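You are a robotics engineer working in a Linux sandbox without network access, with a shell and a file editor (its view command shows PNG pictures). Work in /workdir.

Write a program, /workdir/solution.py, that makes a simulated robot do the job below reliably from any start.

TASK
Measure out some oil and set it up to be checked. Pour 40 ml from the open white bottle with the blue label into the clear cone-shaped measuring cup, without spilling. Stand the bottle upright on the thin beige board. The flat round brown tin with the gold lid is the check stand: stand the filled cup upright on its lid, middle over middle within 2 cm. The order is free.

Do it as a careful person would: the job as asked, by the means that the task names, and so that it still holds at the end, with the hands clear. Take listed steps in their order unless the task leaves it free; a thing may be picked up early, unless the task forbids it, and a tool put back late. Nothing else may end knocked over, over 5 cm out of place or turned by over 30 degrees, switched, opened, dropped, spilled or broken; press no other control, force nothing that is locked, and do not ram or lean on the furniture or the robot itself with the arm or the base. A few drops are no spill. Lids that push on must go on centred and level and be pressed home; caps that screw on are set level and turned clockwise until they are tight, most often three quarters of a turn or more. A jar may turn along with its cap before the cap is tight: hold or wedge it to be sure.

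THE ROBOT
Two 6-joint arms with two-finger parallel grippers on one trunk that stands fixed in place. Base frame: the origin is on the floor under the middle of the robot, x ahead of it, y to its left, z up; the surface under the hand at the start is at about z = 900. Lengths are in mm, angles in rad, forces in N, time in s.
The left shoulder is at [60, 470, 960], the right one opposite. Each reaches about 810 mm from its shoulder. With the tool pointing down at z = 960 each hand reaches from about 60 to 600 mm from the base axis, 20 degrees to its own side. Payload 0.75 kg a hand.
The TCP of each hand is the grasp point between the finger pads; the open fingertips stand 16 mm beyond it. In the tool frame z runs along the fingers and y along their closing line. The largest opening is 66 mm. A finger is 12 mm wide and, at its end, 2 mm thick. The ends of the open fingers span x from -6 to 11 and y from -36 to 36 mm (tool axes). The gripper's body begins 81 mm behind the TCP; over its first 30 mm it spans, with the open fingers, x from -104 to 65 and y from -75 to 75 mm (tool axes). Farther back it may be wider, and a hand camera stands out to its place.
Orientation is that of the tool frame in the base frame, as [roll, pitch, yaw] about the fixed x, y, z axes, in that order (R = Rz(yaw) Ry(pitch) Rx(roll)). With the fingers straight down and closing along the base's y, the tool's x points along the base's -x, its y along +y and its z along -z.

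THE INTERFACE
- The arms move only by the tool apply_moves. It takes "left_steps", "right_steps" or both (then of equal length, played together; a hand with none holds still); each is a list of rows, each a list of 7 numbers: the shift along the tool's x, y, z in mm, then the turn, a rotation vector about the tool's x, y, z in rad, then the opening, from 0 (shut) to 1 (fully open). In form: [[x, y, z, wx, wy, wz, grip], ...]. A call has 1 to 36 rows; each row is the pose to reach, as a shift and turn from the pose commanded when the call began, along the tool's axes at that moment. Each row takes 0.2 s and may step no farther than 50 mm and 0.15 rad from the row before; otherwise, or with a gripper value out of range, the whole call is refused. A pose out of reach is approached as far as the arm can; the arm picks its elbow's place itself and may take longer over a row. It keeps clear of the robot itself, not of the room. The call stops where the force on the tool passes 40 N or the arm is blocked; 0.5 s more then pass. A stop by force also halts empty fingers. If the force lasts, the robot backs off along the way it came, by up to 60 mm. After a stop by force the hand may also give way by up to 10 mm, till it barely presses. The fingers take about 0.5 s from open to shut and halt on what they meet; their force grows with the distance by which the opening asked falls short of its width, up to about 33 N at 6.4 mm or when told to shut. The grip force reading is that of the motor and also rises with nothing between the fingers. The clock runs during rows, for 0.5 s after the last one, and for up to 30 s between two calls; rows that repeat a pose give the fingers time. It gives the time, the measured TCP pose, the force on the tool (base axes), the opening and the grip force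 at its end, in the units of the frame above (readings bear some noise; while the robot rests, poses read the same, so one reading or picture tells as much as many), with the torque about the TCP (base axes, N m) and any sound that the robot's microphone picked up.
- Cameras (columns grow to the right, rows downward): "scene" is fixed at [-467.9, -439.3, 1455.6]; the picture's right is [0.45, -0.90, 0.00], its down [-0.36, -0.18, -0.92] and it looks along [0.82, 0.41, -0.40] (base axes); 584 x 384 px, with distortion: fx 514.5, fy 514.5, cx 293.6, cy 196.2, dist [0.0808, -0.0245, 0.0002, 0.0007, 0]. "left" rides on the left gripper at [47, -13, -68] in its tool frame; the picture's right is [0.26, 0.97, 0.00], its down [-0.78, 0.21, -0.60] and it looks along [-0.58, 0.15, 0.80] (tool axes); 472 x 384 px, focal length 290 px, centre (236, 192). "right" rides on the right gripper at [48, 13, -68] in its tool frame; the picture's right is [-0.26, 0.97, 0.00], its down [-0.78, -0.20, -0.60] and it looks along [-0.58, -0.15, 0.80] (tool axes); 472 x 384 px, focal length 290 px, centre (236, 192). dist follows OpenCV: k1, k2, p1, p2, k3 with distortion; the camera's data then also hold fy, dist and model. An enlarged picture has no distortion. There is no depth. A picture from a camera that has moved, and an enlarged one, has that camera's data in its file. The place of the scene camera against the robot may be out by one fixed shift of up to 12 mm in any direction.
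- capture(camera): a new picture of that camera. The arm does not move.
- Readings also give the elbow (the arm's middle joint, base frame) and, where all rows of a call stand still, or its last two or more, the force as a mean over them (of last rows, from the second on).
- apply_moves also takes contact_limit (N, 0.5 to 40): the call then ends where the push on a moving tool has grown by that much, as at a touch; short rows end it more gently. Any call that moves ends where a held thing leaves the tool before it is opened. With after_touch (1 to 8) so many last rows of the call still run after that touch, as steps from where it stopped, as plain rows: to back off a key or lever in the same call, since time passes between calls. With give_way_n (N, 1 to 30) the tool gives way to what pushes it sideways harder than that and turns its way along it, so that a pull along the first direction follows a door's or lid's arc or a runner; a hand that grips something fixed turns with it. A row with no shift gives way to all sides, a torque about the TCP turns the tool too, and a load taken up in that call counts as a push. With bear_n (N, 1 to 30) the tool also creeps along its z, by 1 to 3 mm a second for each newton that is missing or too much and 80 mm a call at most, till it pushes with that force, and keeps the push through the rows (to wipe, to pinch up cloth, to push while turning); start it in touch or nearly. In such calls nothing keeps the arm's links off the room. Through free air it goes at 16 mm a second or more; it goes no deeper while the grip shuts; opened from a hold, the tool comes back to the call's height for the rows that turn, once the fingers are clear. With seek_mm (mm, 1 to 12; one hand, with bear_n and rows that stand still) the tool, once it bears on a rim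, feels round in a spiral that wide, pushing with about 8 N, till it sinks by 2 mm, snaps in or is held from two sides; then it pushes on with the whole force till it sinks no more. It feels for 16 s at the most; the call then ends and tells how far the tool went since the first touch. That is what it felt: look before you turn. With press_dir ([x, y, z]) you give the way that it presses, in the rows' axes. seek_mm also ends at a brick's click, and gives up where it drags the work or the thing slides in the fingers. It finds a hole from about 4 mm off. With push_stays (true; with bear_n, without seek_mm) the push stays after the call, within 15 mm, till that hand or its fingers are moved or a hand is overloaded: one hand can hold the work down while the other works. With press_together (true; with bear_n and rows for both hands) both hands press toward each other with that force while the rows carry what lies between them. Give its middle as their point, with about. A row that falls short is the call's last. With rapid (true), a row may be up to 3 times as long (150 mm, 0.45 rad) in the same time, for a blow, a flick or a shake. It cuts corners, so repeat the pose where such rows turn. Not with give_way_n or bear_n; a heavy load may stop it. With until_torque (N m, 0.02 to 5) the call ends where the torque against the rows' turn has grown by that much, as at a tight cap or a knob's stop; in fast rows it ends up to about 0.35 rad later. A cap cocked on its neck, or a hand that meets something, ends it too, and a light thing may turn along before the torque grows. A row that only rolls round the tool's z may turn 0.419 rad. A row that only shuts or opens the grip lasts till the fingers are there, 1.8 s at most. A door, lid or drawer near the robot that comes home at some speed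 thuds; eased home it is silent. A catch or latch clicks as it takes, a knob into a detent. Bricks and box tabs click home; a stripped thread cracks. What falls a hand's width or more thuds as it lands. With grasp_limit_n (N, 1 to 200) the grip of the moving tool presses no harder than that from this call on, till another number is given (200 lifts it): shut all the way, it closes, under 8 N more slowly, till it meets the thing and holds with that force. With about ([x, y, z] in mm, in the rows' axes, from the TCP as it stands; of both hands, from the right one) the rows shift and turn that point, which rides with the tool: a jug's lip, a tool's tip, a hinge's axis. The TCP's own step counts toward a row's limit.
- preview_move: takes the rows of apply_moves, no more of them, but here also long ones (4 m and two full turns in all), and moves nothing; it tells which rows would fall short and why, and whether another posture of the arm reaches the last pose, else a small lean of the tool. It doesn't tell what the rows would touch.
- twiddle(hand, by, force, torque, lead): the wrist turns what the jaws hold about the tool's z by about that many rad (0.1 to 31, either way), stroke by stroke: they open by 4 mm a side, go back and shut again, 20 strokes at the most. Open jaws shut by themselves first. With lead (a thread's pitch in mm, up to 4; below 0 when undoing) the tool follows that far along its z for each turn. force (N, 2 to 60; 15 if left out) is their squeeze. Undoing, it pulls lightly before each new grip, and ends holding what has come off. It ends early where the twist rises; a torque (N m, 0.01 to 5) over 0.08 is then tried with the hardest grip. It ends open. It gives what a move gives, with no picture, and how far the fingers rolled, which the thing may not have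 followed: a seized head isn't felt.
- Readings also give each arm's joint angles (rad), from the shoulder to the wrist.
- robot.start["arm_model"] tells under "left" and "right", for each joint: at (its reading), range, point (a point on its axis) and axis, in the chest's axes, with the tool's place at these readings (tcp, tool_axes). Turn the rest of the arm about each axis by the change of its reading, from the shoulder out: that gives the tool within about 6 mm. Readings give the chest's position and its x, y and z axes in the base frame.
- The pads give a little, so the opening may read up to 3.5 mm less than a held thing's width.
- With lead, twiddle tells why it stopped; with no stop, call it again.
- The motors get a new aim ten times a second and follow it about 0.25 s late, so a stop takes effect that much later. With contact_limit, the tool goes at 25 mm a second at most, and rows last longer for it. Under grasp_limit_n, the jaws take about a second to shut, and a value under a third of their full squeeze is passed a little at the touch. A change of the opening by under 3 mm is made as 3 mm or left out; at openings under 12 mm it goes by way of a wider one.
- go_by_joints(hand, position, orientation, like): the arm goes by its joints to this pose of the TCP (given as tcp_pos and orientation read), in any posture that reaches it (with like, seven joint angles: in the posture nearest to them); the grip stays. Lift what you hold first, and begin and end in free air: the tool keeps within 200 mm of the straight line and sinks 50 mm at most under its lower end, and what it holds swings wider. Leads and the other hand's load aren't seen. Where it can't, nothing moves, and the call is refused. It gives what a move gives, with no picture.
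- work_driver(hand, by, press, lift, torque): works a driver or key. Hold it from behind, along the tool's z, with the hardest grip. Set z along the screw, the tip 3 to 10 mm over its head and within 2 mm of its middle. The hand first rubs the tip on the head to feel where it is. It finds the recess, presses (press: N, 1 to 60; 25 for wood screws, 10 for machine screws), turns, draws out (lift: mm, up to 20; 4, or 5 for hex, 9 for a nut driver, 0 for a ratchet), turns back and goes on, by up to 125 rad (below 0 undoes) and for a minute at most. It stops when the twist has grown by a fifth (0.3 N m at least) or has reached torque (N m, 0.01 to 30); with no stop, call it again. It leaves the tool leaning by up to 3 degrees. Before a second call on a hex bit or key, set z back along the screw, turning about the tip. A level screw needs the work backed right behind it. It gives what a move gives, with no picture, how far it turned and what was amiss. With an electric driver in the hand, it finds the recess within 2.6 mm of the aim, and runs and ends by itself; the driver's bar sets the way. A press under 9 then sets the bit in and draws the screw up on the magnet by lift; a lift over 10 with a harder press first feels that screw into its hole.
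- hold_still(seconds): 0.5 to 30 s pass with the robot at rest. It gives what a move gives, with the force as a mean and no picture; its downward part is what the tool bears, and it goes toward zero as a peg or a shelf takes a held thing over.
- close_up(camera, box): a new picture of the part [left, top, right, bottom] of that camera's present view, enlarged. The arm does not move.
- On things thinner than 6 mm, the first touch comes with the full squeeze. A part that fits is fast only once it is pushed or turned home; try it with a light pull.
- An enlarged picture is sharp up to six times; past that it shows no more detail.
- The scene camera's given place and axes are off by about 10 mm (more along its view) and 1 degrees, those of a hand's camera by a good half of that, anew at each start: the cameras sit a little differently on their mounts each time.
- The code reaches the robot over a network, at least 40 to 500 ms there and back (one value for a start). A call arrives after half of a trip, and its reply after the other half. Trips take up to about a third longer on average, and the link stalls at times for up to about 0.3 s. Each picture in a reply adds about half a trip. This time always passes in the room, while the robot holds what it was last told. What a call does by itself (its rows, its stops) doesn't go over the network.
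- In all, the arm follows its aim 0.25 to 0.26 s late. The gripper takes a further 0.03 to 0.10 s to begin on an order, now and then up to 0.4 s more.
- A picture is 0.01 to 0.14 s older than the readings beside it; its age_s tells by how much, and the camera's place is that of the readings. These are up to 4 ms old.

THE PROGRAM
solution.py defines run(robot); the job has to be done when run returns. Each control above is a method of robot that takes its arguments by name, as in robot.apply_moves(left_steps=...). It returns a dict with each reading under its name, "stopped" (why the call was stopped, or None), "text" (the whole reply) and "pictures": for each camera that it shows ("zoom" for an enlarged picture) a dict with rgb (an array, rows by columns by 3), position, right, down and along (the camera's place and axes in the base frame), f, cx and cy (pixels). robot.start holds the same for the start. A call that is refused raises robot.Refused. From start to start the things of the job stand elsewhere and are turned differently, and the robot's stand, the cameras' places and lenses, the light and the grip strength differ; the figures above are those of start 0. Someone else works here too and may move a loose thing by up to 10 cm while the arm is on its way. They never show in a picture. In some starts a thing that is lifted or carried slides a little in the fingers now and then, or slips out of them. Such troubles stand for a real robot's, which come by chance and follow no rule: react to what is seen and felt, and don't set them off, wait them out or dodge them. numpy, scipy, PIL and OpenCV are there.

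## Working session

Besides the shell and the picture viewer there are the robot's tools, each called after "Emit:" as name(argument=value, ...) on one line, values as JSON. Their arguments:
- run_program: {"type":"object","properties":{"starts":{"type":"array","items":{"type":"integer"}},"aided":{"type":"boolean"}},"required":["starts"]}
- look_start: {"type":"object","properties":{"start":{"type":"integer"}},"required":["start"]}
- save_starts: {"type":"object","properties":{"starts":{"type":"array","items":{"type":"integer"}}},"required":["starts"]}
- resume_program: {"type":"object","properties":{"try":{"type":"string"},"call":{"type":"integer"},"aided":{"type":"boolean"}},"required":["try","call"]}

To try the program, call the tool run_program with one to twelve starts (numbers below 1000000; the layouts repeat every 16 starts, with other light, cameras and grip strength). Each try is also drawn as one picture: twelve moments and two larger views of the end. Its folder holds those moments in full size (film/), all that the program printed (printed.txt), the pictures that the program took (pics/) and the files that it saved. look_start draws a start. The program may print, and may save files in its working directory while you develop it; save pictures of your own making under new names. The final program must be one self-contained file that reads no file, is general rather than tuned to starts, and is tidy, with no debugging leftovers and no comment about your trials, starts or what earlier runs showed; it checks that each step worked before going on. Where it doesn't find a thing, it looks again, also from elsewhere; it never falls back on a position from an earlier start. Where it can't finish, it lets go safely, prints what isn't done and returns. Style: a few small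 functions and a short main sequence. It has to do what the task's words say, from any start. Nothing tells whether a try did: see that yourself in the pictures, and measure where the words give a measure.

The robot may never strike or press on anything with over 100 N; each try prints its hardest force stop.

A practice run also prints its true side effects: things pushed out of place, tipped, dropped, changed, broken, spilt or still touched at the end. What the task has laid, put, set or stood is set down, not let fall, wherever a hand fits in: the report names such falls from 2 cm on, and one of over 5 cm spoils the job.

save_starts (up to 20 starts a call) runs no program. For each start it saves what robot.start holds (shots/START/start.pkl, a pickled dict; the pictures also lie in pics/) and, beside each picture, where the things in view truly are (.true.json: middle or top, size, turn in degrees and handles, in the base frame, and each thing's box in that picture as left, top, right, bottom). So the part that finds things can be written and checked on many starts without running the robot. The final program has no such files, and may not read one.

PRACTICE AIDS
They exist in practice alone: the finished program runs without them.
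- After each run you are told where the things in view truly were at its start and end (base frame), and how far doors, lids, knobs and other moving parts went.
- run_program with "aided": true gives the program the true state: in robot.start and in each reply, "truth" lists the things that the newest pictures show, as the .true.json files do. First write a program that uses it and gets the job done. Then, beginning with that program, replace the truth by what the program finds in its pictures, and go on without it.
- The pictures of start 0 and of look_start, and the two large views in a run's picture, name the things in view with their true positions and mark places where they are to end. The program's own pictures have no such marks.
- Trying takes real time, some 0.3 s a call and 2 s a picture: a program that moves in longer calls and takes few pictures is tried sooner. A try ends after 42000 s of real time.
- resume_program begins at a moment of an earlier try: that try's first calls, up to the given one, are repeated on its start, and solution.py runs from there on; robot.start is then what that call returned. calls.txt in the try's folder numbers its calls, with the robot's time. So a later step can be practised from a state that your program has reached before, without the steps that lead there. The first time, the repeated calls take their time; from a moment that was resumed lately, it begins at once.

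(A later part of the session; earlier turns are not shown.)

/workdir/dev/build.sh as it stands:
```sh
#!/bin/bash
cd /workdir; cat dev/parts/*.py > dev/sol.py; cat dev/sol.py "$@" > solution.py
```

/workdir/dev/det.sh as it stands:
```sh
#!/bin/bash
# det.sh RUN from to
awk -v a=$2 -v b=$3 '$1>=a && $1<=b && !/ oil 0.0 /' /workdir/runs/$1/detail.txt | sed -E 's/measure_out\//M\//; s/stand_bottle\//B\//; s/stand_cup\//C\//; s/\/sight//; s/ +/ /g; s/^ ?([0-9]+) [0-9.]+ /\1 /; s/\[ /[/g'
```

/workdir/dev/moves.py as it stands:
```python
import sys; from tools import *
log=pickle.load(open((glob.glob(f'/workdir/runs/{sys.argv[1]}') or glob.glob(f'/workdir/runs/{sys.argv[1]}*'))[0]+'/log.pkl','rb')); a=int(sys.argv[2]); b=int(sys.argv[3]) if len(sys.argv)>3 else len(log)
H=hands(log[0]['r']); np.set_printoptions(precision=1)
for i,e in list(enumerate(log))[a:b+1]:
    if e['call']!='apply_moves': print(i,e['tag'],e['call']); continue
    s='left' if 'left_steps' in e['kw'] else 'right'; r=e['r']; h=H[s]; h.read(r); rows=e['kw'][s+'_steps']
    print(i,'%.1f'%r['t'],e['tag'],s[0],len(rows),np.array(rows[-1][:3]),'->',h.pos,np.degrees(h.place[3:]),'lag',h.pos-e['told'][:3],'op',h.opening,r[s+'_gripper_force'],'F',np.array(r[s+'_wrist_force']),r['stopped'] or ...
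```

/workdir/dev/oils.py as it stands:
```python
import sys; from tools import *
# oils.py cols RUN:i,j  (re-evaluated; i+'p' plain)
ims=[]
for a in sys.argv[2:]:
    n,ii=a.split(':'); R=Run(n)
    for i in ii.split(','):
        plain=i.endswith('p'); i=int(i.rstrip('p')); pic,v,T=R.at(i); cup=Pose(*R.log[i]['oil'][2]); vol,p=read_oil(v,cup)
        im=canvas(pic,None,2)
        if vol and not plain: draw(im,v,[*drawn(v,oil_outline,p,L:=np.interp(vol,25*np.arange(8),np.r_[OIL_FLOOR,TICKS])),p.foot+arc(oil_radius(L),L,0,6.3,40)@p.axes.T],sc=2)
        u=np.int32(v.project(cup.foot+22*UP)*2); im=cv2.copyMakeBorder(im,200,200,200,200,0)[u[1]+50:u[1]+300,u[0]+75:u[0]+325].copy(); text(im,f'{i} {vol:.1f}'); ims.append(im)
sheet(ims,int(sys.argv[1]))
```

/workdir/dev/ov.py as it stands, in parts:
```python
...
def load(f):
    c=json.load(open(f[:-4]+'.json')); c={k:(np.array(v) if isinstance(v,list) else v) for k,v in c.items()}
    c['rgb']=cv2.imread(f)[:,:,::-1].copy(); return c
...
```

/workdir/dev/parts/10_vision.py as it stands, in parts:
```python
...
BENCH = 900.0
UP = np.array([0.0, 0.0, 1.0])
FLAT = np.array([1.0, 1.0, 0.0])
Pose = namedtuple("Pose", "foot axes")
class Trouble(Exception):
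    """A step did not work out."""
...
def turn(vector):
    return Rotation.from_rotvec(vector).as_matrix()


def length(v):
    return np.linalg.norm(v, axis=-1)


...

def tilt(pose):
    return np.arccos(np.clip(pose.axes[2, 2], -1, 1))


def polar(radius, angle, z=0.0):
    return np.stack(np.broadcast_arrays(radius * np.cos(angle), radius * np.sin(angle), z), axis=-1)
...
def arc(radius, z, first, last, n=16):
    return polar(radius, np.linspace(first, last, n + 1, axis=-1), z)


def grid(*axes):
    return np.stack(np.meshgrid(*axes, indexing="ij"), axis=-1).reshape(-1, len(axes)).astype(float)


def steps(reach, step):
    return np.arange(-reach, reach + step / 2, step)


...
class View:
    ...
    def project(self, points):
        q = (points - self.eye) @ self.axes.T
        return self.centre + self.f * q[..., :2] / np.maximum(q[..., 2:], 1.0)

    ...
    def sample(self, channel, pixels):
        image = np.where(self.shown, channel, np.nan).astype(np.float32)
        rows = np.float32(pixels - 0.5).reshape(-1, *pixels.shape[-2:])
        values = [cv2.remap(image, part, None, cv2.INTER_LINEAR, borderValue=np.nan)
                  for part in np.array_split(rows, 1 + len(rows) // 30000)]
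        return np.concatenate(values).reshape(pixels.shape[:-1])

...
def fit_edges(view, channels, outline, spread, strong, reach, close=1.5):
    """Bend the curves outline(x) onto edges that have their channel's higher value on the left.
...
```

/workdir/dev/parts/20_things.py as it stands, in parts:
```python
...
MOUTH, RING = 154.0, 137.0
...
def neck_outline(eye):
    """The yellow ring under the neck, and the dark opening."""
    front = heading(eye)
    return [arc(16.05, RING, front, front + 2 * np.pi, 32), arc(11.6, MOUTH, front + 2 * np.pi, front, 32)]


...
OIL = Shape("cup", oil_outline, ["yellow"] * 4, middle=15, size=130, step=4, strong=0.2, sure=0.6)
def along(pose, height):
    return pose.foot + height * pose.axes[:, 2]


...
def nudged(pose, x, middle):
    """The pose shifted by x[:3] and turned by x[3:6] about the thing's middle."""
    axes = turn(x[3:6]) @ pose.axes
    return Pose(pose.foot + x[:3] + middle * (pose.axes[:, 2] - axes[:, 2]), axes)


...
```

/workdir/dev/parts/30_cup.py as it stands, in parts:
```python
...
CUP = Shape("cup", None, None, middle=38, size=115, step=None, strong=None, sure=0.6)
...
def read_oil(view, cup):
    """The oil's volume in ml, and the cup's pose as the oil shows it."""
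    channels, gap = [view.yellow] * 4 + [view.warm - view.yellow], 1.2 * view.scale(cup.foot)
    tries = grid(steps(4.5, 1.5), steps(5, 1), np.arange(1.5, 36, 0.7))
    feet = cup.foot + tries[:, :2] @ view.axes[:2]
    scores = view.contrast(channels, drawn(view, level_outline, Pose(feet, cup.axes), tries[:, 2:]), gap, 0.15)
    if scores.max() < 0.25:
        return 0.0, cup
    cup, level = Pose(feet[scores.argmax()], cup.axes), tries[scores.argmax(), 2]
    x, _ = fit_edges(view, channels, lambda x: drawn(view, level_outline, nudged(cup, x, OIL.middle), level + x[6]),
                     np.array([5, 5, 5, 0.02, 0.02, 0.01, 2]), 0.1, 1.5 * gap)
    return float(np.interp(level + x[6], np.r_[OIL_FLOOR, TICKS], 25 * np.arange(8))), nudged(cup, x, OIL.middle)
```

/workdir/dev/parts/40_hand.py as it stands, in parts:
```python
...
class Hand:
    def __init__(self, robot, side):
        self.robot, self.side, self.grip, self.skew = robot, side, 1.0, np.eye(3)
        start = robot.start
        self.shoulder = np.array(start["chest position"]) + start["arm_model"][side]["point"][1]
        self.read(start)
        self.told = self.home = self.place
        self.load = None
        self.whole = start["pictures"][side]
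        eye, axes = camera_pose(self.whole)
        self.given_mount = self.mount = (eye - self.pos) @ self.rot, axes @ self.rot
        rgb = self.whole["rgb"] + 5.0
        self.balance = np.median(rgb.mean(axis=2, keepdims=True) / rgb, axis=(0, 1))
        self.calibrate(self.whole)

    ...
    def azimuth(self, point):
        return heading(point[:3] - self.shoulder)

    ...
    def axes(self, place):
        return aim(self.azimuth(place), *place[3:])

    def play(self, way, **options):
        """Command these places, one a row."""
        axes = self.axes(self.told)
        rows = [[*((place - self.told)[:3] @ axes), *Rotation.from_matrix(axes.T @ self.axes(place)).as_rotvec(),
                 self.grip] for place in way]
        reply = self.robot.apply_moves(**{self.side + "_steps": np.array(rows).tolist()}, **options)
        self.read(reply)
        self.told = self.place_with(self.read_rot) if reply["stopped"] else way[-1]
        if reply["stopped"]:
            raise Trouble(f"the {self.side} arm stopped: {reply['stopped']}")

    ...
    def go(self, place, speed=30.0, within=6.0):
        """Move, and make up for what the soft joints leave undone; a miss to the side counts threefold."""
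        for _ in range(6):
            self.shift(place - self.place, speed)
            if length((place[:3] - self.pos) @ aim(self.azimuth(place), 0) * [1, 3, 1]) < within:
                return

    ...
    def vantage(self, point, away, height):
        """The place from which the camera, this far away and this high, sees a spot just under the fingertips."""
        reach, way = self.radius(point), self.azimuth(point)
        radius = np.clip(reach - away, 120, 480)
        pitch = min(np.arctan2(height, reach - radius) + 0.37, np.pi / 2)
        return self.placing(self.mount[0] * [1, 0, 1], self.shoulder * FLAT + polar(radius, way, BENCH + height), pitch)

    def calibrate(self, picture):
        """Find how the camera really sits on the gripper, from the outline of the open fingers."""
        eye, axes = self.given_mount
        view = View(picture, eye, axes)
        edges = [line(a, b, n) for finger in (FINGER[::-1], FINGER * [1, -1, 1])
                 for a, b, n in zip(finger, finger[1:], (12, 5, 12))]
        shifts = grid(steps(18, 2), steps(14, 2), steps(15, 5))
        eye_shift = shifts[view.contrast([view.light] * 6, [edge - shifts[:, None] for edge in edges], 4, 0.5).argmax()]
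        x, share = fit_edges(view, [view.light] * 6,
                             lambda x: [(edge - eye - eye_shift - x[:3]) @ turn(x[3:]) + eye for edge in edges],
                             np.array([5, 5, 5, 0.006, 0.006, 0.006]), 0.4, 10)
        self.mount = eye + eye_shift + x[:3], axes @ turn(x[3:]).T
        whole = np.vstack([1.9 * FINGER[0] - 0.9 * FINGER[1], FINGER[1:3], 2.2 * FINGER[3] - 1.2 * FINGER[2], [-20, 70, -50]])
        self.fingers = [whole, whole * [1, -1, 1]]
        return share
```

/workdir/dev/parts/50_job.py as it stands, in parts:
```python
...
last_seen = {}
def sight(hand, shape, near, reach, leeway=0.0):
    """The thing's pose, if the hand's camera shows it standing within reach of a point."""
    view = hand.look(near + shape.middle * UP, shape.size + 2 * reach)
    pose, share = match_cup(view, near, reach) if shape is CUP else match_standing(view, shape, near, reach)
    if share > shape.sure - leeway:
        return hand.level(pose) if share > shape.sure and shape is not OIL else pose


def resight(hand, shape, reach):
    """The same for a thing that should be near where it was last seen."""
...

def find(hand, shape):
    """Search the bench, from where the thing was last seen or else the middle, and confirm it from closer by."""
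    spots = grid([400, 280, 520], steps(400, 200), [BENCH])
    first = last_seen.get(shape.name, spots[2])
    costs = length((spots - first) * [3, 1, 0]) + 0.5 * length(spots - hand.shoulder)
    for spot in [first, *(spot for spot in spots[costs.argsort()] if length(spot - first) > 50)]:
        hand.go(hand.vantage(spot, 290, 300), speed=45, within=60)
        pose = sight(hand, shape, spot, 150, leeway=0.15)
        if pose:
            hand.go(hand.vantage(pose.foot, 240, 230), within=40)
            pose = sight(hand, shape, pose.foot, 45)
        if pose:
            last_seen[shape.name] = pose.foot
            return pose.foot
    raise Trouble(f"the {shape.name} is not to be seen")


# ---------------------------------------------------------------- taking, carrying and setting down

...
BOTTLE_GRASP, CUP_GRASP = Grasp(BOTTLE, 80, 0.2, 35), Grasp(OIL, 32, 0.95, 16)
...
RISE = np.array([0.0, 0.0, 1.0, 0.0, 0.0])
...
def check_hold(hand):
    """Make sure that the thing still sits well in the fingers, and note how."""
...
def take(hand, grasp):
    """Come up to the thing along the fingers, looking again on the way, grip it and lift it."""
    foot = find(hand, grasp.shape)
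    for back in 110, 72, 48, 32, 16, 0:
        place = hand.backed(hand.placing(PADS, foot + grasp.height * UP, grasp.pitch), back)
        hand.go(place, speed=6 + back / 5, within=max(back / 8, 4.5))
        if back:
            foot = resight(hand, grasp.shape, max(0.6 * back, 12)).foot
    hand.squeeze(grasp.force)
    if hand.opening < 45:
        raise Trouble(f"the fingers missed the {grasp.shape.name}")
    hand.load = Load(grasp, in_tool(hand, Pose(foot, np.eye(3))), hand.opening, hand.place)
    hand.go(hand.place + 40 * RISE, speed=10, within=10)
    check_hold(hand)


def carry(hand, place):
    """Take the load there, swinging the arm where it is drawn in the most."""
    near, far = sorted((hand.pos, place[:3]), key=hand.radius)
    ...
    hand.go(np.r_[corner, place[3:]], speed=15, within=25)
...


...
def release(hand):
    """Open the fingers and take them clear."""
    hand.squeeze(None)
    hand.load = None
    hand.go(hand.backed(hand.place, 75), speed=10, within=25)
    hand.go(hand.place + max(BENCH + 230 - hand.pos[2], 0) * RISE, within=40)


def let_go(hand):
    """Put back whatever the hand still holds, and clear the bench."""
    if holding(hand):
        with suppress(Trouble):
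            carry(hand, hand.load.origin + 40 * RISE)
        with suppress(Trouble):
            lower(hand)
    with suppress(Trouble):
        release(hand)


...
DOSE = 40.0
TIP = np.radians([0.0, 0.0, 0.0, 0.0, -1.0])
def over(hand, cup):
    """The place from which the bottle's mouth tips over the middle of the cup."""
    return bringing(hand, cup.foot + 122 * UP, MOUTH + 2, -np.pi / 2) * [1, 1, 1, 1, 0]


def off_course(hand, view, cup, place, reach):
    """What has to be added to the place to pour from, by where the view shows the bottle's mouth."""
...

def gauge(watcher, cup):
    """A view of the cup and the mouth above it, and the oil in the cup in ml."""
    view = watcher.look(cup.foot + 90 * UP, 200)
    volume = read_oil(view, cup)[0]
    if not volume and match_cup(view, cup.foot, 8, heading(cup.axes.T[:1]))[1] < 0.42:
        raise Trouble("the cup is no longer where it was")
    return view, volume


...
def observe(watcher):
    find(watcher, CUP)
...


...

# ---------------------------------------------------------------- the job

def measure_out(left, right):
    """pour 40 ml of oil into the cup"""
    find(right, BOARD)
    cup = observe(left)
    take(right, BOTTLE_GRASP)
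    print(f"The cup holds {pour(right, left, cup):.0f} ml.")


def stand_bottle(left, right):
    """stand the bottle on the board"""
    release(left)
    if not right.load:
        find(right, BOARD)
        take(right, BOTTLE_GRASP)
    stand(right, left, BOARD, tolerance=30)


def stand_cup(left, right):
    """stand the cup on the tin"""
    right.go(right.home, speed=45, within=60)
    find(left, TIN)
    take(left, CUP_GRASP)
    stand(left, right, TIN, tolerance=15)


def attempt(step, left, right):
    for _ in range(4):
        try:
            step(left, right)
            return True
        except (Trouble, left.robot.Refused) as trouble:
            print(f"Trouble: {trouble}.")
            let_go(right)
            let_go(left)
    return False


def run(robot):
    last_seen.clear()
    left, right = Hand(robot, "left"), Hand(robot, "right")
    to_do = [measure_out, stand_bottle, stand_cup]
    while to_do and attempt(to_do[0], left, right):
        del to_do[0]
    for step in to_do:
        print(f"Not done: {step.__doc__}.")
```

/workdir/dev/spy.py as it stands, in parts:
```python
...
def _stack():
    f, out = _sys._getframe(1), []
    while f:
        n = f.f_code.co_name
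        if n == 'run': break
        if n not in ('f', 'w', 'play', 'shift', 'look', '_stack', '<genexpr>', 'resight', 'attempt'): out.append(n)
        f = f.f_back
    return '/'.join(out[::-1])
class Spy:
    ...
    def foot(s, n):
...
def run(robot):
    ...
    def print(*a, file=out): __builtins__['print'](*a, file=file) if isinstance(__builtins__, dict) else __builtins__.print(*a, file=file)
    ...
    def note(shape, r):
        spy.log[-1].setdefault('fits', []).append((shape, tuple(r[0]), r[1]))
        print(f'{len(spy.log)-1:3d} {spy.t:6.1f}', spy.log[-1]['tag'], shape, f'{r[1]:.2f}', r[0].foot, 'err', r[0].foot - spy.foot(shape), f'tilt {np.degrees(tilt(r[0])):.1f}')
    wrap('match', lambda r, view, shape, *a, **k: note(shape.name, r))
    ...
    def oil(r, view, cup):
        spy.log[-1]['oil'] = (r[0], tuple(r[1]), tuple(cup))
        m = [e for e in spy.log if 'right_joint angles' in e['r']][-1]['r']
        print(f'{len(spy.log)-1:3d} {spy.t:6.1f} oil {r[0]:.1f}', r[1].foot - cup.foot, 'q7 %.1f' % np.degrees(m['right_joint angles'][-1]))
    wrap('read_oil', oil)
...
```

```bash
cd /workdir/dev/parts; cp -r ../parts ../parts_020; python - <<'E'
import re
def sub(f,a,b,n=1):
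    s=open(f).read(); assert s.count(a)>=1,(f,a); open(f,'w').write(s.replace(a,b))
sub('20_things.py','arc(16.05, RING','arc(15.45, RING'); sub('20_things.py','arc(11.6, MOUTH','arc(11.15, MOUTH')
sub('10_vision.py','''def tilt(pose):
    return np.arccos(np.clip(pose.axes[2, 2], -1, 1))


''','')
sub('40_hand.py','self.told = self.home = self.place\n        self.load = None','self.told = self.place\n        self.load = self.other = None')
sub('40_hand.py','x, share = fit_edges(view, [view.light] * 6,\n                             lambda x: [(edge - eye - eye_shift - x[:3]) @ turn(x[3:]) + eye for edge in edges],\n                             np.array','x, _ = fit_edges(view, [view.light] * 6,\n                         lambda x: [(edge - eye - eye_shift - x[:3]) @ turn(x[3:]) + eye for edge in edges],\n                         np.array')
sub('40_hand.py','        return share\n','')
s=open('30_cup.py').read()
s+='''

def cup_detail(view, cup, margin):
    """The fine dark lines in and round the cup, drawn at 0.7 mm to the pixel."""
    across, down = steps(30 + margin, 0.7), steps(42 + margin, 0.7)
    pixels = view.project(along(cup, CUP.middle) + grid(across, down) @ view.axes[:2]).reshape(len(across), -1, 2)
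    patch = cv2.GaussianBlur(np.nan_to_num(view.sample(view.light, pixels), nan=4.5), (0, 0), 0.8)
    return np.clip(cv2.medianBlur(patch, 5) - patch, -0.1, 0.1)


def cup_shift(view, earlier, cup):
    """How far across the picture the cup has gone since an earlier view."""
    likeness = cv2.matchTemplate(cup_detail(view, cup, 35), cup_detail(earlier, cup, 0), cv2.TM_CCOEFF_NORMED)
    return 0.7 * (np.array(cv2.minMaxLoc(likeness)[3][::-1]) - len(likeness) // 2) @ view.axes[:2]
'''
open('30_cup.py','w').write(s)

f='50_job.py'
sub(f,'''    if share > shape.sure - leeway:
''','''    share -= max(abs(pose.foot[2] - BENCH) - 15, 0) / 100
    if share > shape.sure - leeway:
''')
s=open(f).read()
a,b=s.index('def find('),s.index('# ---------------------------------------------------------------- taking')
s=s[:a]+'''def guesses(hand, shape):
    """Where the thing may be: where it was last seen, then whatever a sweep outward from there shows."""
    spots = grid([400, 280, 520], steps(400, 200), [BENCH])
    first = last_seen.get(shape.name, spots[2])
    if shape.name in last_seen:
        yield first
    costs = length((spots - first) * [3, 1, 0]) + 0.5 * length(spots - hand.shoulder)
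    for spot in [first, *(spot for spot in spots[costs.argsort()] if length(spot - first) > 50)]:
        place = hand.vantage(spot, 290, 300)
        if length((place[:3] - hand.other.pos) * FLAT) > 200:
            hand.go(place, speed=45, within=60)
            pose = sight(hand, shape, spot, 150, leeway=0.15)
            if pose:
                yield pose.foot


def find(hand, shape):
    """The pose at the first guess that a closer look confirms."""
    for guess in guesses(hand, shape):
        hand.go(hand.vantage(guess, 240, 230), within=40)
        pose = sight(hand, shape, guess, 45)
        if pose:
            last_seen[shape.name] = pose.foot
            return pose
    raise Trouble(f"the {shape.name} is not to be seen")


'''+s[b:]
s=s.replace('    foot = find(hand, grasp.shape)\n','    foot = find(hand, grasp.shape).foot\n')
s=s.replace('max(BENCH + 230 - hand.pos[2], 0) * RISE, within=40)','max(BENCH + 250 - hand.pos[2], 0) * RISE, within=25)')
s=s.replace('''    with suppress(Trouble):
        release(hand)
''','''    with suppress(Trouble):
        release(hand)
        hand.go(np.r_[hand.shoulder[:2] + [250, 0], BENCH + 280, 1.2, 0], speed=45, within=60)
''')
s=s.replace('MOUTH + 2, -np.pi','MOUTH + 4, -np.pi')
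a,b=s.index('def gauge('),s.index('# ---------------------------------------------------------------- the job')
s=s[:a]+'''class Gauge:
    """A hand's camera, kept on the cup and on the bottle's mouth above it."""

    def __init__(self, watcher):
        self.watcher, self.volume = watcher, 0.0
        self.cup = self.placed = sight(watcher, CUP, last_seen["cup"], 20) or find(watcher, CUP)
        self.first = self.look()

    def look(self):
        return self.watcher.look(self.cup.foot + 90 * UP, 200)

    def read(self):
        """Look again and give the oil in the cup in ml; gain is what has come since the last look."""
        self.view = self.look()
        if not self.volume:
            shift = cup_shift(self.view, self.first, self.placed)
            if length(shift) > 12:
                raise Trouble("the cup is no longer where it was")
            self.cup = Pose(self.placed.foot + shift, self.placed.axes)
        before, self.volume = self.volume, read_oil(self.view, self.cup)
        self.gain = max(self.volume - before, 0)
        return self.volume


def steer(hand, gauge, tip):
    """Tip on by this many degrees, keeping the mouth over the cup."""
    if hand.place[4] < -2.0:
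        raise Trouble("no more oil comes")
    miss = off_course(hand, gauge.view, gauge.cup, hand.place, 18)
    hand.shift(tip * TIP + 0.6 * miss * (length(miss) > 6))


def trickle(hand, gauge):
    """Tip on while the oil runs too slowly and back while it runs too fast, until most of the dose is in."""
    while gauge.read() + gauge.gain < DOSE - 8:
        steer(hand, gauge, max(0.75 - 0.16 * gauge.gain, -1) if gauge.volume else 1)
    hand.shift(-6 * TIP)
    hand.robot.hold_still(seconds=3)
    gauge.read()


def top_up(hand, gauge):
    """Add the rest in dashes, reading the oil at rest after each."""
    tip = 0.0
    while gauge.volume < DOSE - 1:
        steer(hand, gauge, tip)
        hand.play([hand.told + degrees * TIP for degrees in (3, 6, 6, 6, 6, 6, 6, 3, 0)])
        hand.robot.hold_still(seconds=3)
        wanted = np.clip((DOSE - gauge.read()) / 2, 1.2, 3)
        tip = np.clip(0.4 * (wanted - gauge.gain) + 0.09 * gauge.gain, -1.5, 1)


def pour(hand, watcher):
    """Bring the bottle's mouth over the cup, by sight from the side, and fill that up to the dose."""
    for _ in range(2):
        gauge = Gauge(watcher)
        cup = gauge.cup
        place, aside = over(hand, cup), np.r_[turn(hand.azimuth(cup.foot) * UP) @ [-40, -80, 0], 0, 0]
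        beside = place + aside + (hand.load.origin[2] + 45 - place[2]) * RISE
        carry(hand, beside)
    check_hold(hand)
    try:
        hand.go(beside + 42 * TIP, speed=15, within=10)
        for now, then, reach in (1, 0.35, 63), (0.35, 0, 27):
            view = watcher.look(cup.foot + 170 * UP + now * aside[:3], 150 + 2 * reach)
            place = place + off_course(hand, view, cup, place, reach)
            hand.go(place + then * aside + 48 * TIP, speed=10)
        trickle(hand, gauge)
        top_up(hand, gauge)
    finally:
        hand.shift((np.degrees(hand.told[4]) + 40) * TIP, speed=15)
        hand.go(place + aside, speed=15, within=15)
    return gauge.volume


'''+s[b:]
s=s.replace('''    cup = observe(left)
    take(right, BOTTLE_GRASP)
    print(f"The cup holds {pour(right, left, cup):.0f} ml.")''','''    find(left, CUP)
    take(right, BOTTLE_GRASP)
    print(f"The cup holds {pour(right, left):.0f} ml.")''')
s=s.replace('    release(left)\n    if not right.load','    if not right.load')
s=s.replace('    right.go(right.home, speed=45, within=60)\n','')
s=s.replace('''            let_go(right)
            let_go(left)
''','''            for hand in (right, left) if left.load else (left, right):
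                let_go(hand)
''')
s=s.replace('''    to_do = [measure''','''    left.other, right.other = right, left
    to_do = [measure''')
open(f,'w').write(s)
f='30_cup.py'
sub(f,'''"""The oil's volume in ml, and the cup's pose as the oil shows it."""''','''"""The oil's volume in ml."""''')
sub(f,'return 0.0, cup','return 0.0')
sub(f,', 25 * np.arange(8))), nudged(cup, x, OIL.middle)',', 25 * np.arange(8)))')
E
grep -n "observe\|tilt\|home" *.py
```

```text
(no output)
```

```bash
cd /workdir/dev; python - <<'E'
def sub(f,a,b):
    s=open(f).read(); assert a in s,(f,a); open(f,'w').write(s.replace(a,b))
sub('parts/50_job.py','''        self.watcher, self.volume = watcher, 0.0
        self.cup = self.placed = sight(watcher, CUP, last_seen["cup"], 20) or find(watcher, CUP)
''','''        self.watcher, self.volume = watcher, 0.0
        find(watcher, CUP)
        self.cup = self.placed = resight(watcher, CUP, 20)
''')
sub('spy.py',"np.degrees(tilt(r[0]))","np.degrees(np.arccos(min(r[0].axes[2, 2], 1)))")
sub('spy.py',"spy.log[-1]['oil'] = (r[0], tuple(r[1]), tuple(cup))","spy.log[-1]['oil'] = (r, tuple(cup), tuple(cup))")
sub('spy.py',"oil {r[0]:.1f}', r[1].foot - cup.foot,","oil {r:.1f}', cup.foot,")
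sub('spy.py',"'resight', 'attempt')","'resight', 'attempt', '__init__', 'guesses', 'read')")
sub('oils.py',"vol,p=read_oil(v,cup)","sol.fit_edges=FE; vol=read_oil(v,cup); p=LAST[0] and nudged(*LAST[0])")
sub('oils.py',"ims=[]","""ims=[]; LAST=[None]; _fe=sol.fit_edges
def FE(view,ch,outline,*a):
    r=_fe(view,ch,outline,*a); LAST[0]=(sys._getframe(1).f_locals['cup'],r[0],OIL.middle); return r""")
E
./build.sh dev/spy.py; python -c "import sol"
```

```text
(no output)
```

Emit:
run_program(starts=[0,4,5,6], aided=true)

```text
start 0: the program ran to its end; ended at 494 s after 418 calls; force stops 1, the hardest at 44 N; side effects: none; picture: runs/021_start0/film.png
truly, at the start (base frame, mm): oil bottle middle [431.0, -173.0, 979.0], turned -139.0 degrees; measuring cup middle [458.0, -52.0, 938.0], turned -107.0 degrees; batch board middle [297.0, -383.0, 903.0], turned 90.0 degrees; wax tin middle [356.0, 172.0, 914.0], turned -110.0 degrees; lid middle [300.0, -130.0, 908.0], turned -90.0 degrees; hinge arm middle [547.0, -329.0, 940.0], turned to -0.0 degrees (shut 0.0, open 100.0); second cup bit middle [396.0, 809.0, 1102.0], turned to 0.0 degrees (shut 0.0, open 360.0); hinge arm middle [547.0, -411.0, 940.0], turned to -0.0 degrees (shut 0.0, open 100.0); second boring head middle [394.0, 809.0, 1290.0], slid to -0.0 (shut 0.0, open 192.0); cup hinge middle [565.0, -328.0, 910.0], turned -88.0 degrees; cup hinge middle [565.0, -412.0, 910.0], turned -93.0 degrees; hinge arm middle [625.0, -329.0, 940.0], turned to -0.0 degrees (shut 0.0, open 100.0); hinge arm middle [625.0, -412.0, 940.0], turned to -0.0 degrees (shut 0.0, open 100.0); door panel middle [644.0, 328.0, 963.0], turned -90.0 degrees; cup hinge middle [643.0, -328.0, 910.0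], turned -86.0 degrees; door panel middle [644.0, 331.0, 945.0], turned -91.0 degrees
truly, at the end (base frame, mm): oil bottle middle [289.0, -378.0, 985.0], turned -155.0 degrees; measuring cup middle [374.0, 132.0, 966.0], turned -106.0 degrees; batch board middle [297.0, -383.0, 903.0], turned 90.0 degrees; wax tin middle [373.0, 160.0, 914.0], turned -120.0 degrees; hinge arm middle [547.0, -411.0, 940.0], turned to -0.0 degrees (shut 0.0, open 100.0); second cup bit middle [396.0, 809.0, 1102.0], turned to 0.0 degrees (shut 0.0, open 360.0); second boring head middle [394.0, 809.0, 1290.0], slid to -0.0 (shut 0.0, open 192.0); hinge arm middle [547.0, -329.0, 940.0], turned to -0.0 degrees (shut 0.0, open 100.0); cup hinge middle [565.0, -412.0, 910.0], turned -93.0 degrees; cup hinge middle [565.0, -328.0, 910.0], turned -88.0 degrees; hinge arm middle [625.0, -412.0, 940.0], turned to -0.0 degrees (shut 0.0, open 100.0); hinge arm middle [625.0, -329.0, 940.0], turned to -0.0 degrees (shut 0.0, open 100.0); lid middle [300.0, -130.0, 908.0], turned -90.0 degrees; cup hinge middle [643.0, -412.0, 910.0], turned -90.0 degrees; door panel middle [644.0, 328.0, 963.0], turned -90.0 degrees; door panel middle [644.0, 331.0, 945.0], turned -91.0 degrees
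truly, parts that move: hinge arm turns from 0 (shut) to 100 (open) degrees: -0 at the start, -0 to -0 on the way, -0 at the end; second cup bit turns from 0 (shut) to 360 (open) degrees: 0 at the start, 0 to 0 on the way, 0 at the end; hinge arm turns from 0 (shut) to 100 (open) degrees: -0 at the start, -0 to -0 on the way, -0 at the end; second boring head slides from 0 (shut) to 192 (open) mm: -0 at the start, -0 to -0 on the way, -0 at the end; hinge arm turns from 0 (shut) to 100 (open) degrees: -0 at the start, -0 to -0 on the way, -0 at the end; hinge arm turns from 0 (shut) to 100 (open) degrees: -0 at the start, -0 to -0 on the way, -0 at the end; hinge arm turns from 0 (shut) to 100 (open) degrees: -0 at the start, -0 to -0 on the way, -0 at the end; air valve lever turns from 0 (shut) to 90 (open) degrees: 90 at the start, 90 to 90 on the way, 90 at the end
161 The cup holds 39 ml.
206 The bottle stands on the board, 6 mm from its middle.
257 Trouble: the cup stands off the middle of the tin.
304 Trouble: the left arm stopped: stopped in row 1 (left hand): the force on the tool passed its limit at 44 N (the readings are from after the stop); the commanded pose is now the measured one.
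352 Trouble: the cup is no longer where it was.
410 Trouble: the cup is not to be seen.
418 Not done: stand the cup on the tin.

start 4: the program ran to its end; ended at 234 s after 275 calls; force stops 0; side effects: none; picture: runs/021_start4/film.png
truly, at the start (base frame, mm): oil bottle middle [431.0, -175.0, 979.0], turned -69.0 degrees; measuring cup middle [439.0, -41.0, 938.0], turned 84.0 degrees; batch board middle [358.0, -307.0, 903.0], turned 88.0 degrees; wax tin middle [407.0, 131.0, 914.0], turned 90.0 degrees; lid middle [300.0, -130.0, 908.0], turned -90.0 degrees; second cup bit middle [396.0, 809.0, 1102.0], turned to 0.0 degrees (shut 0.0, open 360.0); second boring head middle [394.0, 809.0, 1290.0], slid to -0.0 (shut 0.0, open 192.0); hinge arm middle [547.0, -329.0, 940.0], turned to -0.0 degrees (shut 0.0, open 100.0); cup hinge middle [565.0, -328.0, 910.0], turned -88.0 degrees; hinge arm middle [547.0, -411.0, 940.0], turned to -0.0 degrees (shut 0.0, open 100.0); second depth wheel middle [350.0, 809.0, 1398.0], turned to 180.0 degrees (shut 0.0, open 180.0); hinge arm middle [625.0, -329.0, 940.0], turned to -0.0 degrees (shut 0.0, open 100.0); door panel middle [644.0, 328.0, 963.0], turned -90.0 degrees; cup hinge middle [565.0, -412.0, 910.0], turned -93.0 degrees; door panel middle [644.0, 331.0, 945.0], turned -91.0 degrees; door panel middle [645.0, 337.0, 927.0], turned -89.0 degrees
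truly, at the end (base frame, mm): oil bottle middle [350.0, -302.0, 985.0], turned -76.0 degrees; measuring cup middle [409.0, 128.0, 966.0], turned 94.0 degrees; batch board middle [358.0, -307.0, 903.0], turned 88.0 degrees; wax tin middle [407.0, 131.0, 914.0], turned 90.0 degrees; lid middle [300.0, -130.0, 908.0], turned -90.0 degrees; door panel middle [644.0, 328.0, 963.0], turned -90.0 degrees; door panel middle [644.0, 331.0, 945.0], turned -91.0 degrees; door panel middle [645.0, 337.0, 927.0], turned -89.0 degrees; hinge arm middle [547.0, -329.0, 940.0], turned to -0.0 degrees (shut 0.0, open 100.0); bored door panel middle [640.0, -65.0, 909.0], turned -89.0 degrees; door panel middle [645.0, 340.0, 909.0], turned -90.0 degrees; first head switch middle [799.0, 175.0, 1085.0], turned to 90.0 degrees (shut 0.0, open 90.0)
truly, parts that move: second cup bit turns from 0 (shut) to 360 (open) degrees: 0 at the start, 0 to 0 on the way, 0 at the end; second boring head slides from 0 (shut) to 192 (open) mm: -0 at the start, -0 to -0 on the way, -0 at the end; hinge arm turns from 0 (shut) to 100 (open) degrees: -0 at the start, -0 to -0 on the way, -0 at the end; hinge arm turns from 0 (shut) to 100 (open) degrees: -0 at the start, -0 to -0 on the way, -0 at the end; second depth wheel turns from 0 (shut) to 180 (open) degrees: 180 at the start, 180 to 180 on the way, 180 at the end; hinge arm turns from 0 (shut) to 100 (open) degrees: -0 at the start, -0 to -0 on the way, -0 at the end; hinge arm turns from 0 (shut) to 100 (open) degrees: -0 at the start, -0 to -0 on the way, -0 at the end; hinge arm turns from 0 (shut) to 100 (open) degrees: -0 at the start, -0 to -0 on the way, -0 at the end
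30 Trouble: the right arm stopped: stopped in row 3 (right hand): the held thing left the tool; the commanded pose is now the measured one.
186 The cup holds 41 ml.
225 The bottle stands on the board, 6 mm from its middle.
275 The cup stands on the tin, 4 mm from its middle.

start 5: the program ran to its end; ended at 261 s after 305 calls; force stops 0; side effects: none; picture: runs/021_start5/film.png
truly, at the start (base frame, mm): oil bottle middle [432.0, -154.0, 979.0], turned -121.0 degrees; measuring cup middle [516.0, -38.0, 938.0], turned 117.0 degrees; batch board middle [425.0, -341.0, 903.0], turned 26.0 degrees; wax tin middle [363.0, 110.0, 914.0], turned 84.0 degrees; lid middle [350.0, -130.0, 908.0], turned -90.0 degrees; second cup bit middle [446.0, 809.0, 1102.0], turned to 0.0 degrees (shut 0.0, open 360.0); second boring head middle [444.0, 809.0, 1290.0], slid to -0.0 (shut 0.0, open 192.0); hinge arm middle [597.0, -329.0, 940.0], turned to -0.0 degrees (shut 0.0, open 100.0); hinge arm middle [597.0, -411.0, 940.0], turned to -0.0 degrees (shut 0.0, open 100.0)
truly, at the end (base frame, mm): oil bottle middle [415.0, -334.0, 985.0], turned -147.0 degrees; measuring cup middle [362.0, 105.0, 966.0], turned 114.0 degrees; batch board middle [425.0, -341.0, 903.0], turned 26.0 degrees; wax tin middle [363.0, 110.0, 914.0], turned 84.0 degrees; lid middle [350.0, -130.0, 908.0], turned -90.0 degrees
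truly, parts that move: second cup bit turns from 0 (shut) to 360 (open) degrees: 0 at the start, 0 to 0 on the way, 0 at the end; second boring head slides from 0 (shut) to 192 (open) mm: -0 at the start, -0 to -0 on the way, -0 at the end; hinge arm turns from 0 (shut) to 100 (open) degrees: -0 at the start, -0 to -0 on the way, -0 at the end; hinge arm turns from 0 (shut) to 100 (open) degrees: -0 at the start, -0 to -0 on the way, -0 at the end; hinge arm turns from 0 (shut) to 100 (open) degrees: -0 at the start, -0 to -0 on the way, -0 at the end; hinge arm turns from 0 (shut) to 100 (open) degrees: -0 at the start, -0 to -0 on the way, -0 at the end; hinge arm turns from 0 (shut) to 100 (open) degrees: -0 at the start, -0 to -0 on the way, -0 at the end; hinge arm turns from 0 (shut) to 100 (open) degrees: -0 at the start, -0 to -0 on the way, -0 at the end
166 The cup holds 39 ml.
214 The bottle stands on the board, 7 mm from its middle.
235 Trouble: the cup has slipped.
305 The cup stands on the tin, 5 mm from its middle.

start 6: the program ran to its end; ended at 256 s after 279 calls; force stops 0; side effects: none; picture: runs/021_start6/film.png
truly, at the start (base frame, mm): oil bottle middle [425.0, -138.0, 979.0], turned 103.0 degrees; measuring cup middle [292.0, -17.0, 938.0], turned 63.0 degrees; batch board middle [361.0, -437.0, 903.0], turned 166.0 degrees; wax tin middle [373.0, 211.0, 914.0], turned -143.0 degrees; lid middle [300.0, -130.0, 908.0], turned -90.0 degrees; hinge arm middle [547.0, -329.0, 940.0], turned to -0.0 degrees (shut 0.0, open 100.0); hinge arm middle [547.0, -411.0, 940.0], turned to -0.0 degrees (shut 0.0, open 100.0); cup hinge middle [565.0, -328.0, 910.0], turned -88.0 degrees; cup hinge middle [565.0, -412.0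, 910.0], turned -93.0 degrees; hinge arm middle [625.0, -329.0, 940.0], turned to -0.0 degrees (shut 0.0, open 100.0); hinge arm middle [625.0, -412.0, 940.0], turned to -0.0 degrees (shut 0.0, open 100.0); door panel middle [644.0, 328.0, 963.0], turned -90.0 degrees; cup hinge middle [643.0, -328.0, 910.0], turned -86.0 degrees; door panel middle [644.0, 331.0, 945.0], turned -91.0 degrees; door panel middle [645.0, 337.0, 927.0], turned -89.0 degrees; cup hinge middle [643.0, -412.0, 910.0], turned -90.0 degrees
truly, at the end (base frame, mm): oil bottle middle [351.0, -430.0, 985.0], turned 68.0 degrees; measuring cup middle [370.0, 216.0, 966.0], turned 89.0 degrees; batch board middle [361.0, -437.0, 903.0], turned 166.0 degrees; wax tin middle [373.0, 211.0, 914.0], turned -143.0 degrees; lid middle [300.0, -130.0, 908.0], turned -90.0 degrees; door panel middle [644.0, 328.0, 963.0], turned -90.0 degrees; door panel middle [644.0, 331.0, 945.0], turned -91.0 degrees; door panel middle [645.0, 337.0, 927.0], turned -89.0 degrees; bored door panel middle [640.0, -65.0, 909.0], turned -89.0 degrees; door panel middle [645.0, 340.0, 909.0], turned -90.0 degrees
truly, parts that move: hinge arm turns from 0 (shut) to 100 (open) degrees: -0 at the start, -0 to -0 on the way, -0 at the end; hinge arm turns from 0 (shut) to 100 (open) degrees: -0 at the start, -0 to -0 on the way, -0 at the end; hinge arm turns from 0 (shut) to 100 (open) degrees: -0 at the start, -0 to -0 on the way, -0 at the end; hinge arm turns from 0 (shut) to 100 (open) degrees: -0 at the start, -0 to -0 on the way, -0 at the end; hinge arm turns from 0 (shut) to 100 (open) degrees: -0 at the start, -0 to -0 on the way, -0 at the end; air valve lever turns from 0 (shut) to 90 (open) degrees: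 90 at the start, 90 to 90 on the way, 90 at the end; emergency stop button slides from 0 (shut) to 12 (open) mm: 0 at the start, 0 to 0 on the way, 0 at the end; pressure knob turns from 0 (shut) to 180 (open) degrees: 120 at the start, 120 to 120 on the way, 120 at the end
161 The cup holds 39 ml.
203 The bottle stands on the board, 8 mm from its middle.
279 The cup stands on the tin, 6 mm from its middle.
```

```bash
cd /workdir/dev; ./det.sh 021_start0 207 352; python moves.py 021_start0 232 258
```

```text
208 C/find tin 0.20 [484.5 -29.7 903.3] err [128.5 -201.7 3.3] tilt 0.5
210 C/find tin 0.91 [356. 173.2 897.1] err [-0. 1.2 -2.9] tilt 0.9
212 C/find tin 0.96 [355.1 175. 893.4] err [-0.9 3. -6.6] tilt 0.4
214 C/take/find cup 0.78 [458.7 -46.4 895.6] err [0.7 5.6 -4.4] tilt 1.0
216 C/take cup 0.75 [467.8 -49.3 892.6] err [9.8 2.7 -7.4] tilt 1.3
219 C/take cup 0.70 [463.5 -45.9 895.5] err [5.5 6.1 -4.5] tilt 1.0
221 C/take cup 0.55 [463.2 -45. 895.9] err [5.2 7. -4.1] tilt 1.7
223 C/take cup 0.55 [463.3 -44.7 895.8] err [5.3 7.3 -4.2] tilt 2.3
225 C/take cup 0.45 [467.8 -51.7 888. ] err [9.8 0.3 -12. ] tilt 1.3
230 C/take/check_hold cup 0.42 [475.2 -53.1 915.1] err [20.2 -6.1 10.1] tilt 7.4
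233 C/stand/check_hold cup 0.60 [357.5 177.6 956. ] err [25.5 -8.4 10. ] tilt 11.2
235 C/stand tin 0.93 [366.4 177.2 905.2] err [10.4 5.2 5.2] tilt 3.0
236 C/stand/off_middle tin 0.87 [358.4 168.8 892.8] err [2.4 -3.2 -7.2] tilt 0.7
237 C/stand/off_middle cup 0.45 [352.3 198.7 944.1] err [20.3 12.7 -1.9] tilt 1.5
237 MISS cup [9. -18.9] true [24. -14.] gap 28
251 C/stand/off_middle tin 0.83 [357.1 171.1 894.9] err [1.1 -0.9 -5.1] tilt 0.1
252 C/stand/off_middle cup 0.47 [360.8 167.1 924.3] err [14.8 5.1 4.3] tilt 1.5
252 MISS cup [-4.1 3.7] true [10. 10.] gap 0
256 C/stand/off_middle tin 0.72 [361.6 186.4 882.2] err [5.6 14.4 -17.8] tilt 4.3
257 C/stand/off_middle cup 0.80 [359.5 129.7 908.9] err [-0.5 -14.3 -19.1] tilt 1.2
257 MISS cup [-10.1 26. ] true [-4. 28.] gap 0
257 Trouble: the cup stands off the middle of the tin.
267 C/find tin 0.35 [379.8 144.7 870.3] err [23.8 -27.3 -29.7] tilt 0.7
269 C/find tin 0.74 [356. 173.8 893.5] err [-0. 1.8 -6.5] tilt 2.1
271 C/find tin 0.85 [351.2 180. 886.9] err [-4.8 8. -13.1] tilt 2.0
273 C/take/find cup 0.53 [357.9 152. 924.1] err [-2.1 8. -3.9] tilt 1.7
275 C/take/find cup 0.75 [360.1 146.5 918.6] err [0.1 2.5 -9.4] tilt 0.7
277 C/take/find cup 0.65 [356.2 153.2 925.5] err [-3.8 9.2 -2.5] tilt 2.4
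279 C/take/find cup 0.86 [376.3 131.6 897.8] err [16.3 -12.4 -30.2] tilt 3.6
281 C/take/find cup 0.60 [386.6 129.1 894.5] err [26.6 -14.9 -33.5] tilt 2.4
283 C/take/find cup 0.00 [546.6 541.5 901.1] err [186.6 397.5 -26.9] tilt 0.1
285 C/take/find cup 0.85 [384.4 126.3 892.7] err [24.4 -17.7 -35.3] tilt 3.7
287 C/take/find cup 0.42 [384.6 132.8 896.8] err [24.6 -11.2 -31.2] tilt 2.0
289 C/take/find cup 0.57 [378.8 143.1 900. ] err [18.8 -0.9 -28. ] tilt 1.9
291 C/take/find cup 0.62 [380.6 135.1 902.3] err [20.6 -8.9 -25.7] tilt 4.7
293 C/take cup 0.88 [390.4 128.5 903.5] err [30.4 -15.5 -24.5] tilt 7.2
296 C/take cup 0.65 [384.8 133.4 903.5] err [24.8 -10.6 -24.5] tilt 2.9
298 C/take cup 0.62 [405. 108.9 889.6] err [44. -35.1 -38.4] tilt 2.1
304 Trouble: the left arm stopped: stopped in row 1 (left hand): the force on the tool passed its limit at 44 N (the readings are from after the stop); the commanded pose is now the measured one.
314 C/find tin 0.85 [373.6 164.4 892.8] err [0.6 4.4 -7.2] tilt 0.2
316 C/take/find cup 0.53 [393.4 123.2 903.8] err [19.4 -8.8 -24.2] tilt 4.4
318 C/take/find cup 0.72 [413.1 104.6 874.4] err [39.1 -27.4 -53.6] tilt 2.5
320 C/take/find cup 0.55 [417.7 106. 874.1] err [43.7 -26. -53.9] tilt 2.7
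322 C/take/find cup 0.81 [382.6 122.1 906.4] err [8.6 -9.9 -21.6] tilt 1.4
324 C/take/find cup 0.57 [378.2 134. 917.1] err [4.2 2. -10.9] tilt 1.3
326 C/take/find cup 0.62 [399.1 127.8 894.3] err [25.1 -4.2 -33.7] tilt 2.2
328 C/take/find cup 0.57 [388. 125.6 909.4] err [14. -6.4 -18.6] tilt 6.6
330 C/take/find cup 0.00 [549. 403.3 898.4] err [175. 271.3 -29.6] tilt 0.1
332 C/take/find cup 0.90 [383.2 123.3 908.6] err [9.2 -8.7 -19.4] tilt 1.3
334 C/take/find cup 0.53 [391.8 124.3 906.4] err [17.8 -7.7 -21.6] tilt 6.0
336 C/take/find cup 0.00 [204.8 310.7 897. ] err [-169.2 178.7 -31. ] tilt 0.2
338 C/take/find cup 0.80 [380.8 118.1 902.7] err [6.8 -13.9 -25.3] tilt 6.4
340 C/take/find cup 0.60 [377.8 134.5 918.7] err [3.8 2.5 -9.3] tilt 1.1
342 C/take/find cup 0.68 [382.6 136.6 918.2] err [8.6 4.6 -9.8] tilt 1.7
344 C/take/find cup 0.62 [379.5 131.3 915.3] err [5.5 -0.7 -12.7] tilt 2.2
346 C/take cup 0.60 [391.1 124. 914.4] err [17.1 -8. -13.6] tilt 3.4
348 C/take cup 0.53 [387.5 127.5 917.6] err [13.5 -4.5 -10.4] tilt 1.6
350 C/take cup 0.50 [381.9 135.7 920.1] err [7.9 3.7 -7.9] tilt 3.3
352 C/take cup 0.42 [381.6 135.8 919.6] err [7.6 3.8 -8.4] tilt 1.9
352 Trouble: the cup is no longer where it was.
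232 255.2 stand_cup/stand/carry/go l 4 [16.4 50.4 10.6] -> [350.  174.4 998.1] [55.3 -0.7] lag [-1.1 -0.3 -6.9] op 54.6 15.5 F [ 6.2 -8.5  2.7]  
233 stand_cup/stand/check_hold capture
234 259.4 stand_cup/stand/go r 14 [ 10.  335.8 145.4] -> [ 264.7  -32.6 1121. ] [65.8  3.2] lag [-0.  -1.7 -1.4] op 66.0 0.0 F [ -6.7 -15.6 -13.2]  
235 stand_cup/stand/sight close_up
236 stand_cup/stand/off_middle/sight close_up
237 stand_cup/stand/off_middle close_up
238 262.3 stand_cup/stand/go l 1 [-1.1  0.1  3.7] -> [350.3 174.9 998.4] [55.3 -0.7] lag [-3.   2.3 -4.3] op 54.6 15.7 F [-7.2  7.8 -5.5]  
239 263.7 stand_cup/stand/go l 3 [-16.7  -6.1  16.2] -> [363.8 155.6 996. ] [55.6 -0.2] lag [-1.5  3.6 -3.2] op 54.6 15.9 F [-7.9 10.1 -4.7]  
240 264.8 stand_cup/stand/go l 1 [ 0.7 -2.   0.9] -> [362.8 153.5 994.9] [55.7 -0.1] lag [-1.   2.9 -3.2] op 54.6 15.5 F [-6.9  9.9 -3.2]  
241 265.8 stand_cup/stand/lower l 1 [2.3 0.  3.3] -> [363.8 152.1 994.6] [55.4 -0.2] lag [-0.   1.5  0.5] op 54.6 15.4 F [-0.6  2.2  3.9]  
242 266.9 stand_cup/stand/lower l 1 [2.3 0.  3.3] -> [363.6 151.2 992.1] [55.1 -0.4] lag [-0.2  0.6  2. ] op 54.6 15.7 F [ 0.6 -1.   6.3]  
243 267.9 stand_cup/stand/lower l 1 [2.3 0.  3.3] -> [363.6 151.3 988. ] [55.1 -0.4] lag [-0.2  0.7  1.9] op 54.6 16.3 F [ 1.6 -0.6  6. ]  
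244 269.0 stand_cup/stand/lower l 1 [2.3 0.  3.3] -> [363.9 150.8 983.8] [55.1 -0.4] lag [0.1 0.2 1.7] op 54.6 15.6 F [ 0.8 -1.   6.9]  
245 270.1 stand_cup/stand/lower l 1 [2.3 0.  3.3] -> [364.1 150.7 980. ] [55.1 -0.4] lag [0.3 0.1 1.9] op 54.6 15.5 F [ 0.3 -2.   6.6]  
246 271.1 stand_cup/stand/lower l 1 [2.3 0.  3.3] -> [364.2 150.3 975.9] [55.1 -0.4] lag [ 0.4 -0.3  1.8] op 54.6 15.9 F [-0.3 -1.9  6. ]  
247 272.2 stand_cup/stand/lower l 1 [2.3 0.  3.3] -> [363.9 150.7 971.8] [55.1 -0.3] lag [0.1 0.1 1.7] op 54.6 15.5 F [ 0.5 -1.5  5.9]  
248 273.2 stand_cup/stand/lower l 1 [2.3 0.  3.3] -> [364.8 149.7 971.8] [54.5 -0.3] lag [ 1.  -0.9  5.7] op 54.6 15.1 F [ 1.  -1.6 10.8]  
249 274.3 stand_cup/stand/lower l 1 [2.3 0.  3.3] -> [365.6 149.1 971.7] [53.9 -0.3] lag [ 1.8 -1.5  9.6] op 54.6 16.1 F [ 2.1 -1.3 13.2]  
250 275.3 stand_cup/stand/lower l 1 [-4.6 -0.1 -6.6] -> [364.9 150.  971.4] [54.5 -0.3] lag [ 1.1 -0.6  1.3] op 54.6 15.9 F [-2.2  2.4  0.3]  
251 stand_cup/stand/off_middle/sight close_up
252 stand_cup/stand/off_middle close_up
253 278.2 stand_cup/stand/release/squeeze l 1 [0. 0. 0.] -> [364.1 150.3 971.1] [54.8 -0.4] lag [ 0.3 -0.3  1. ] op 65.7 0.0 F [-2.4  1.6 -1.2]  
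254 280.6 stand_cup/stand/release/go l 8 [ 50.7   0.6 -58.3] -> [314.7 204.  982.3] [55.9 -0.3] lag [ 2.6 -1.  -6.5] op 65.7 0.1 F [10.9 -8.  -0.4]  
255 282.7 stand_cup/stand/release/go l 6 [ -96.    -1.1 -137.5] -> [ 312.6  205.5 1149.1] [55.8 -0.6] lag [ 0.5  0.5 -7.4] op 65.7 0.0 F [-4.   4.5 -8.5]  
256 stand_cup/stand/off_middle/sight close_up
257 stand_cup/stand/off_middle close_up
258 284.9 let_go/release/squeeze l 1 [0. 0. 0.] -> [ 312.6  205.2 1150.7] [55.6 -0.6] lag [ 0.5  0.2 -5.8] op 65.7 0.2 F [-3.3  4.5 -7.4]  
```

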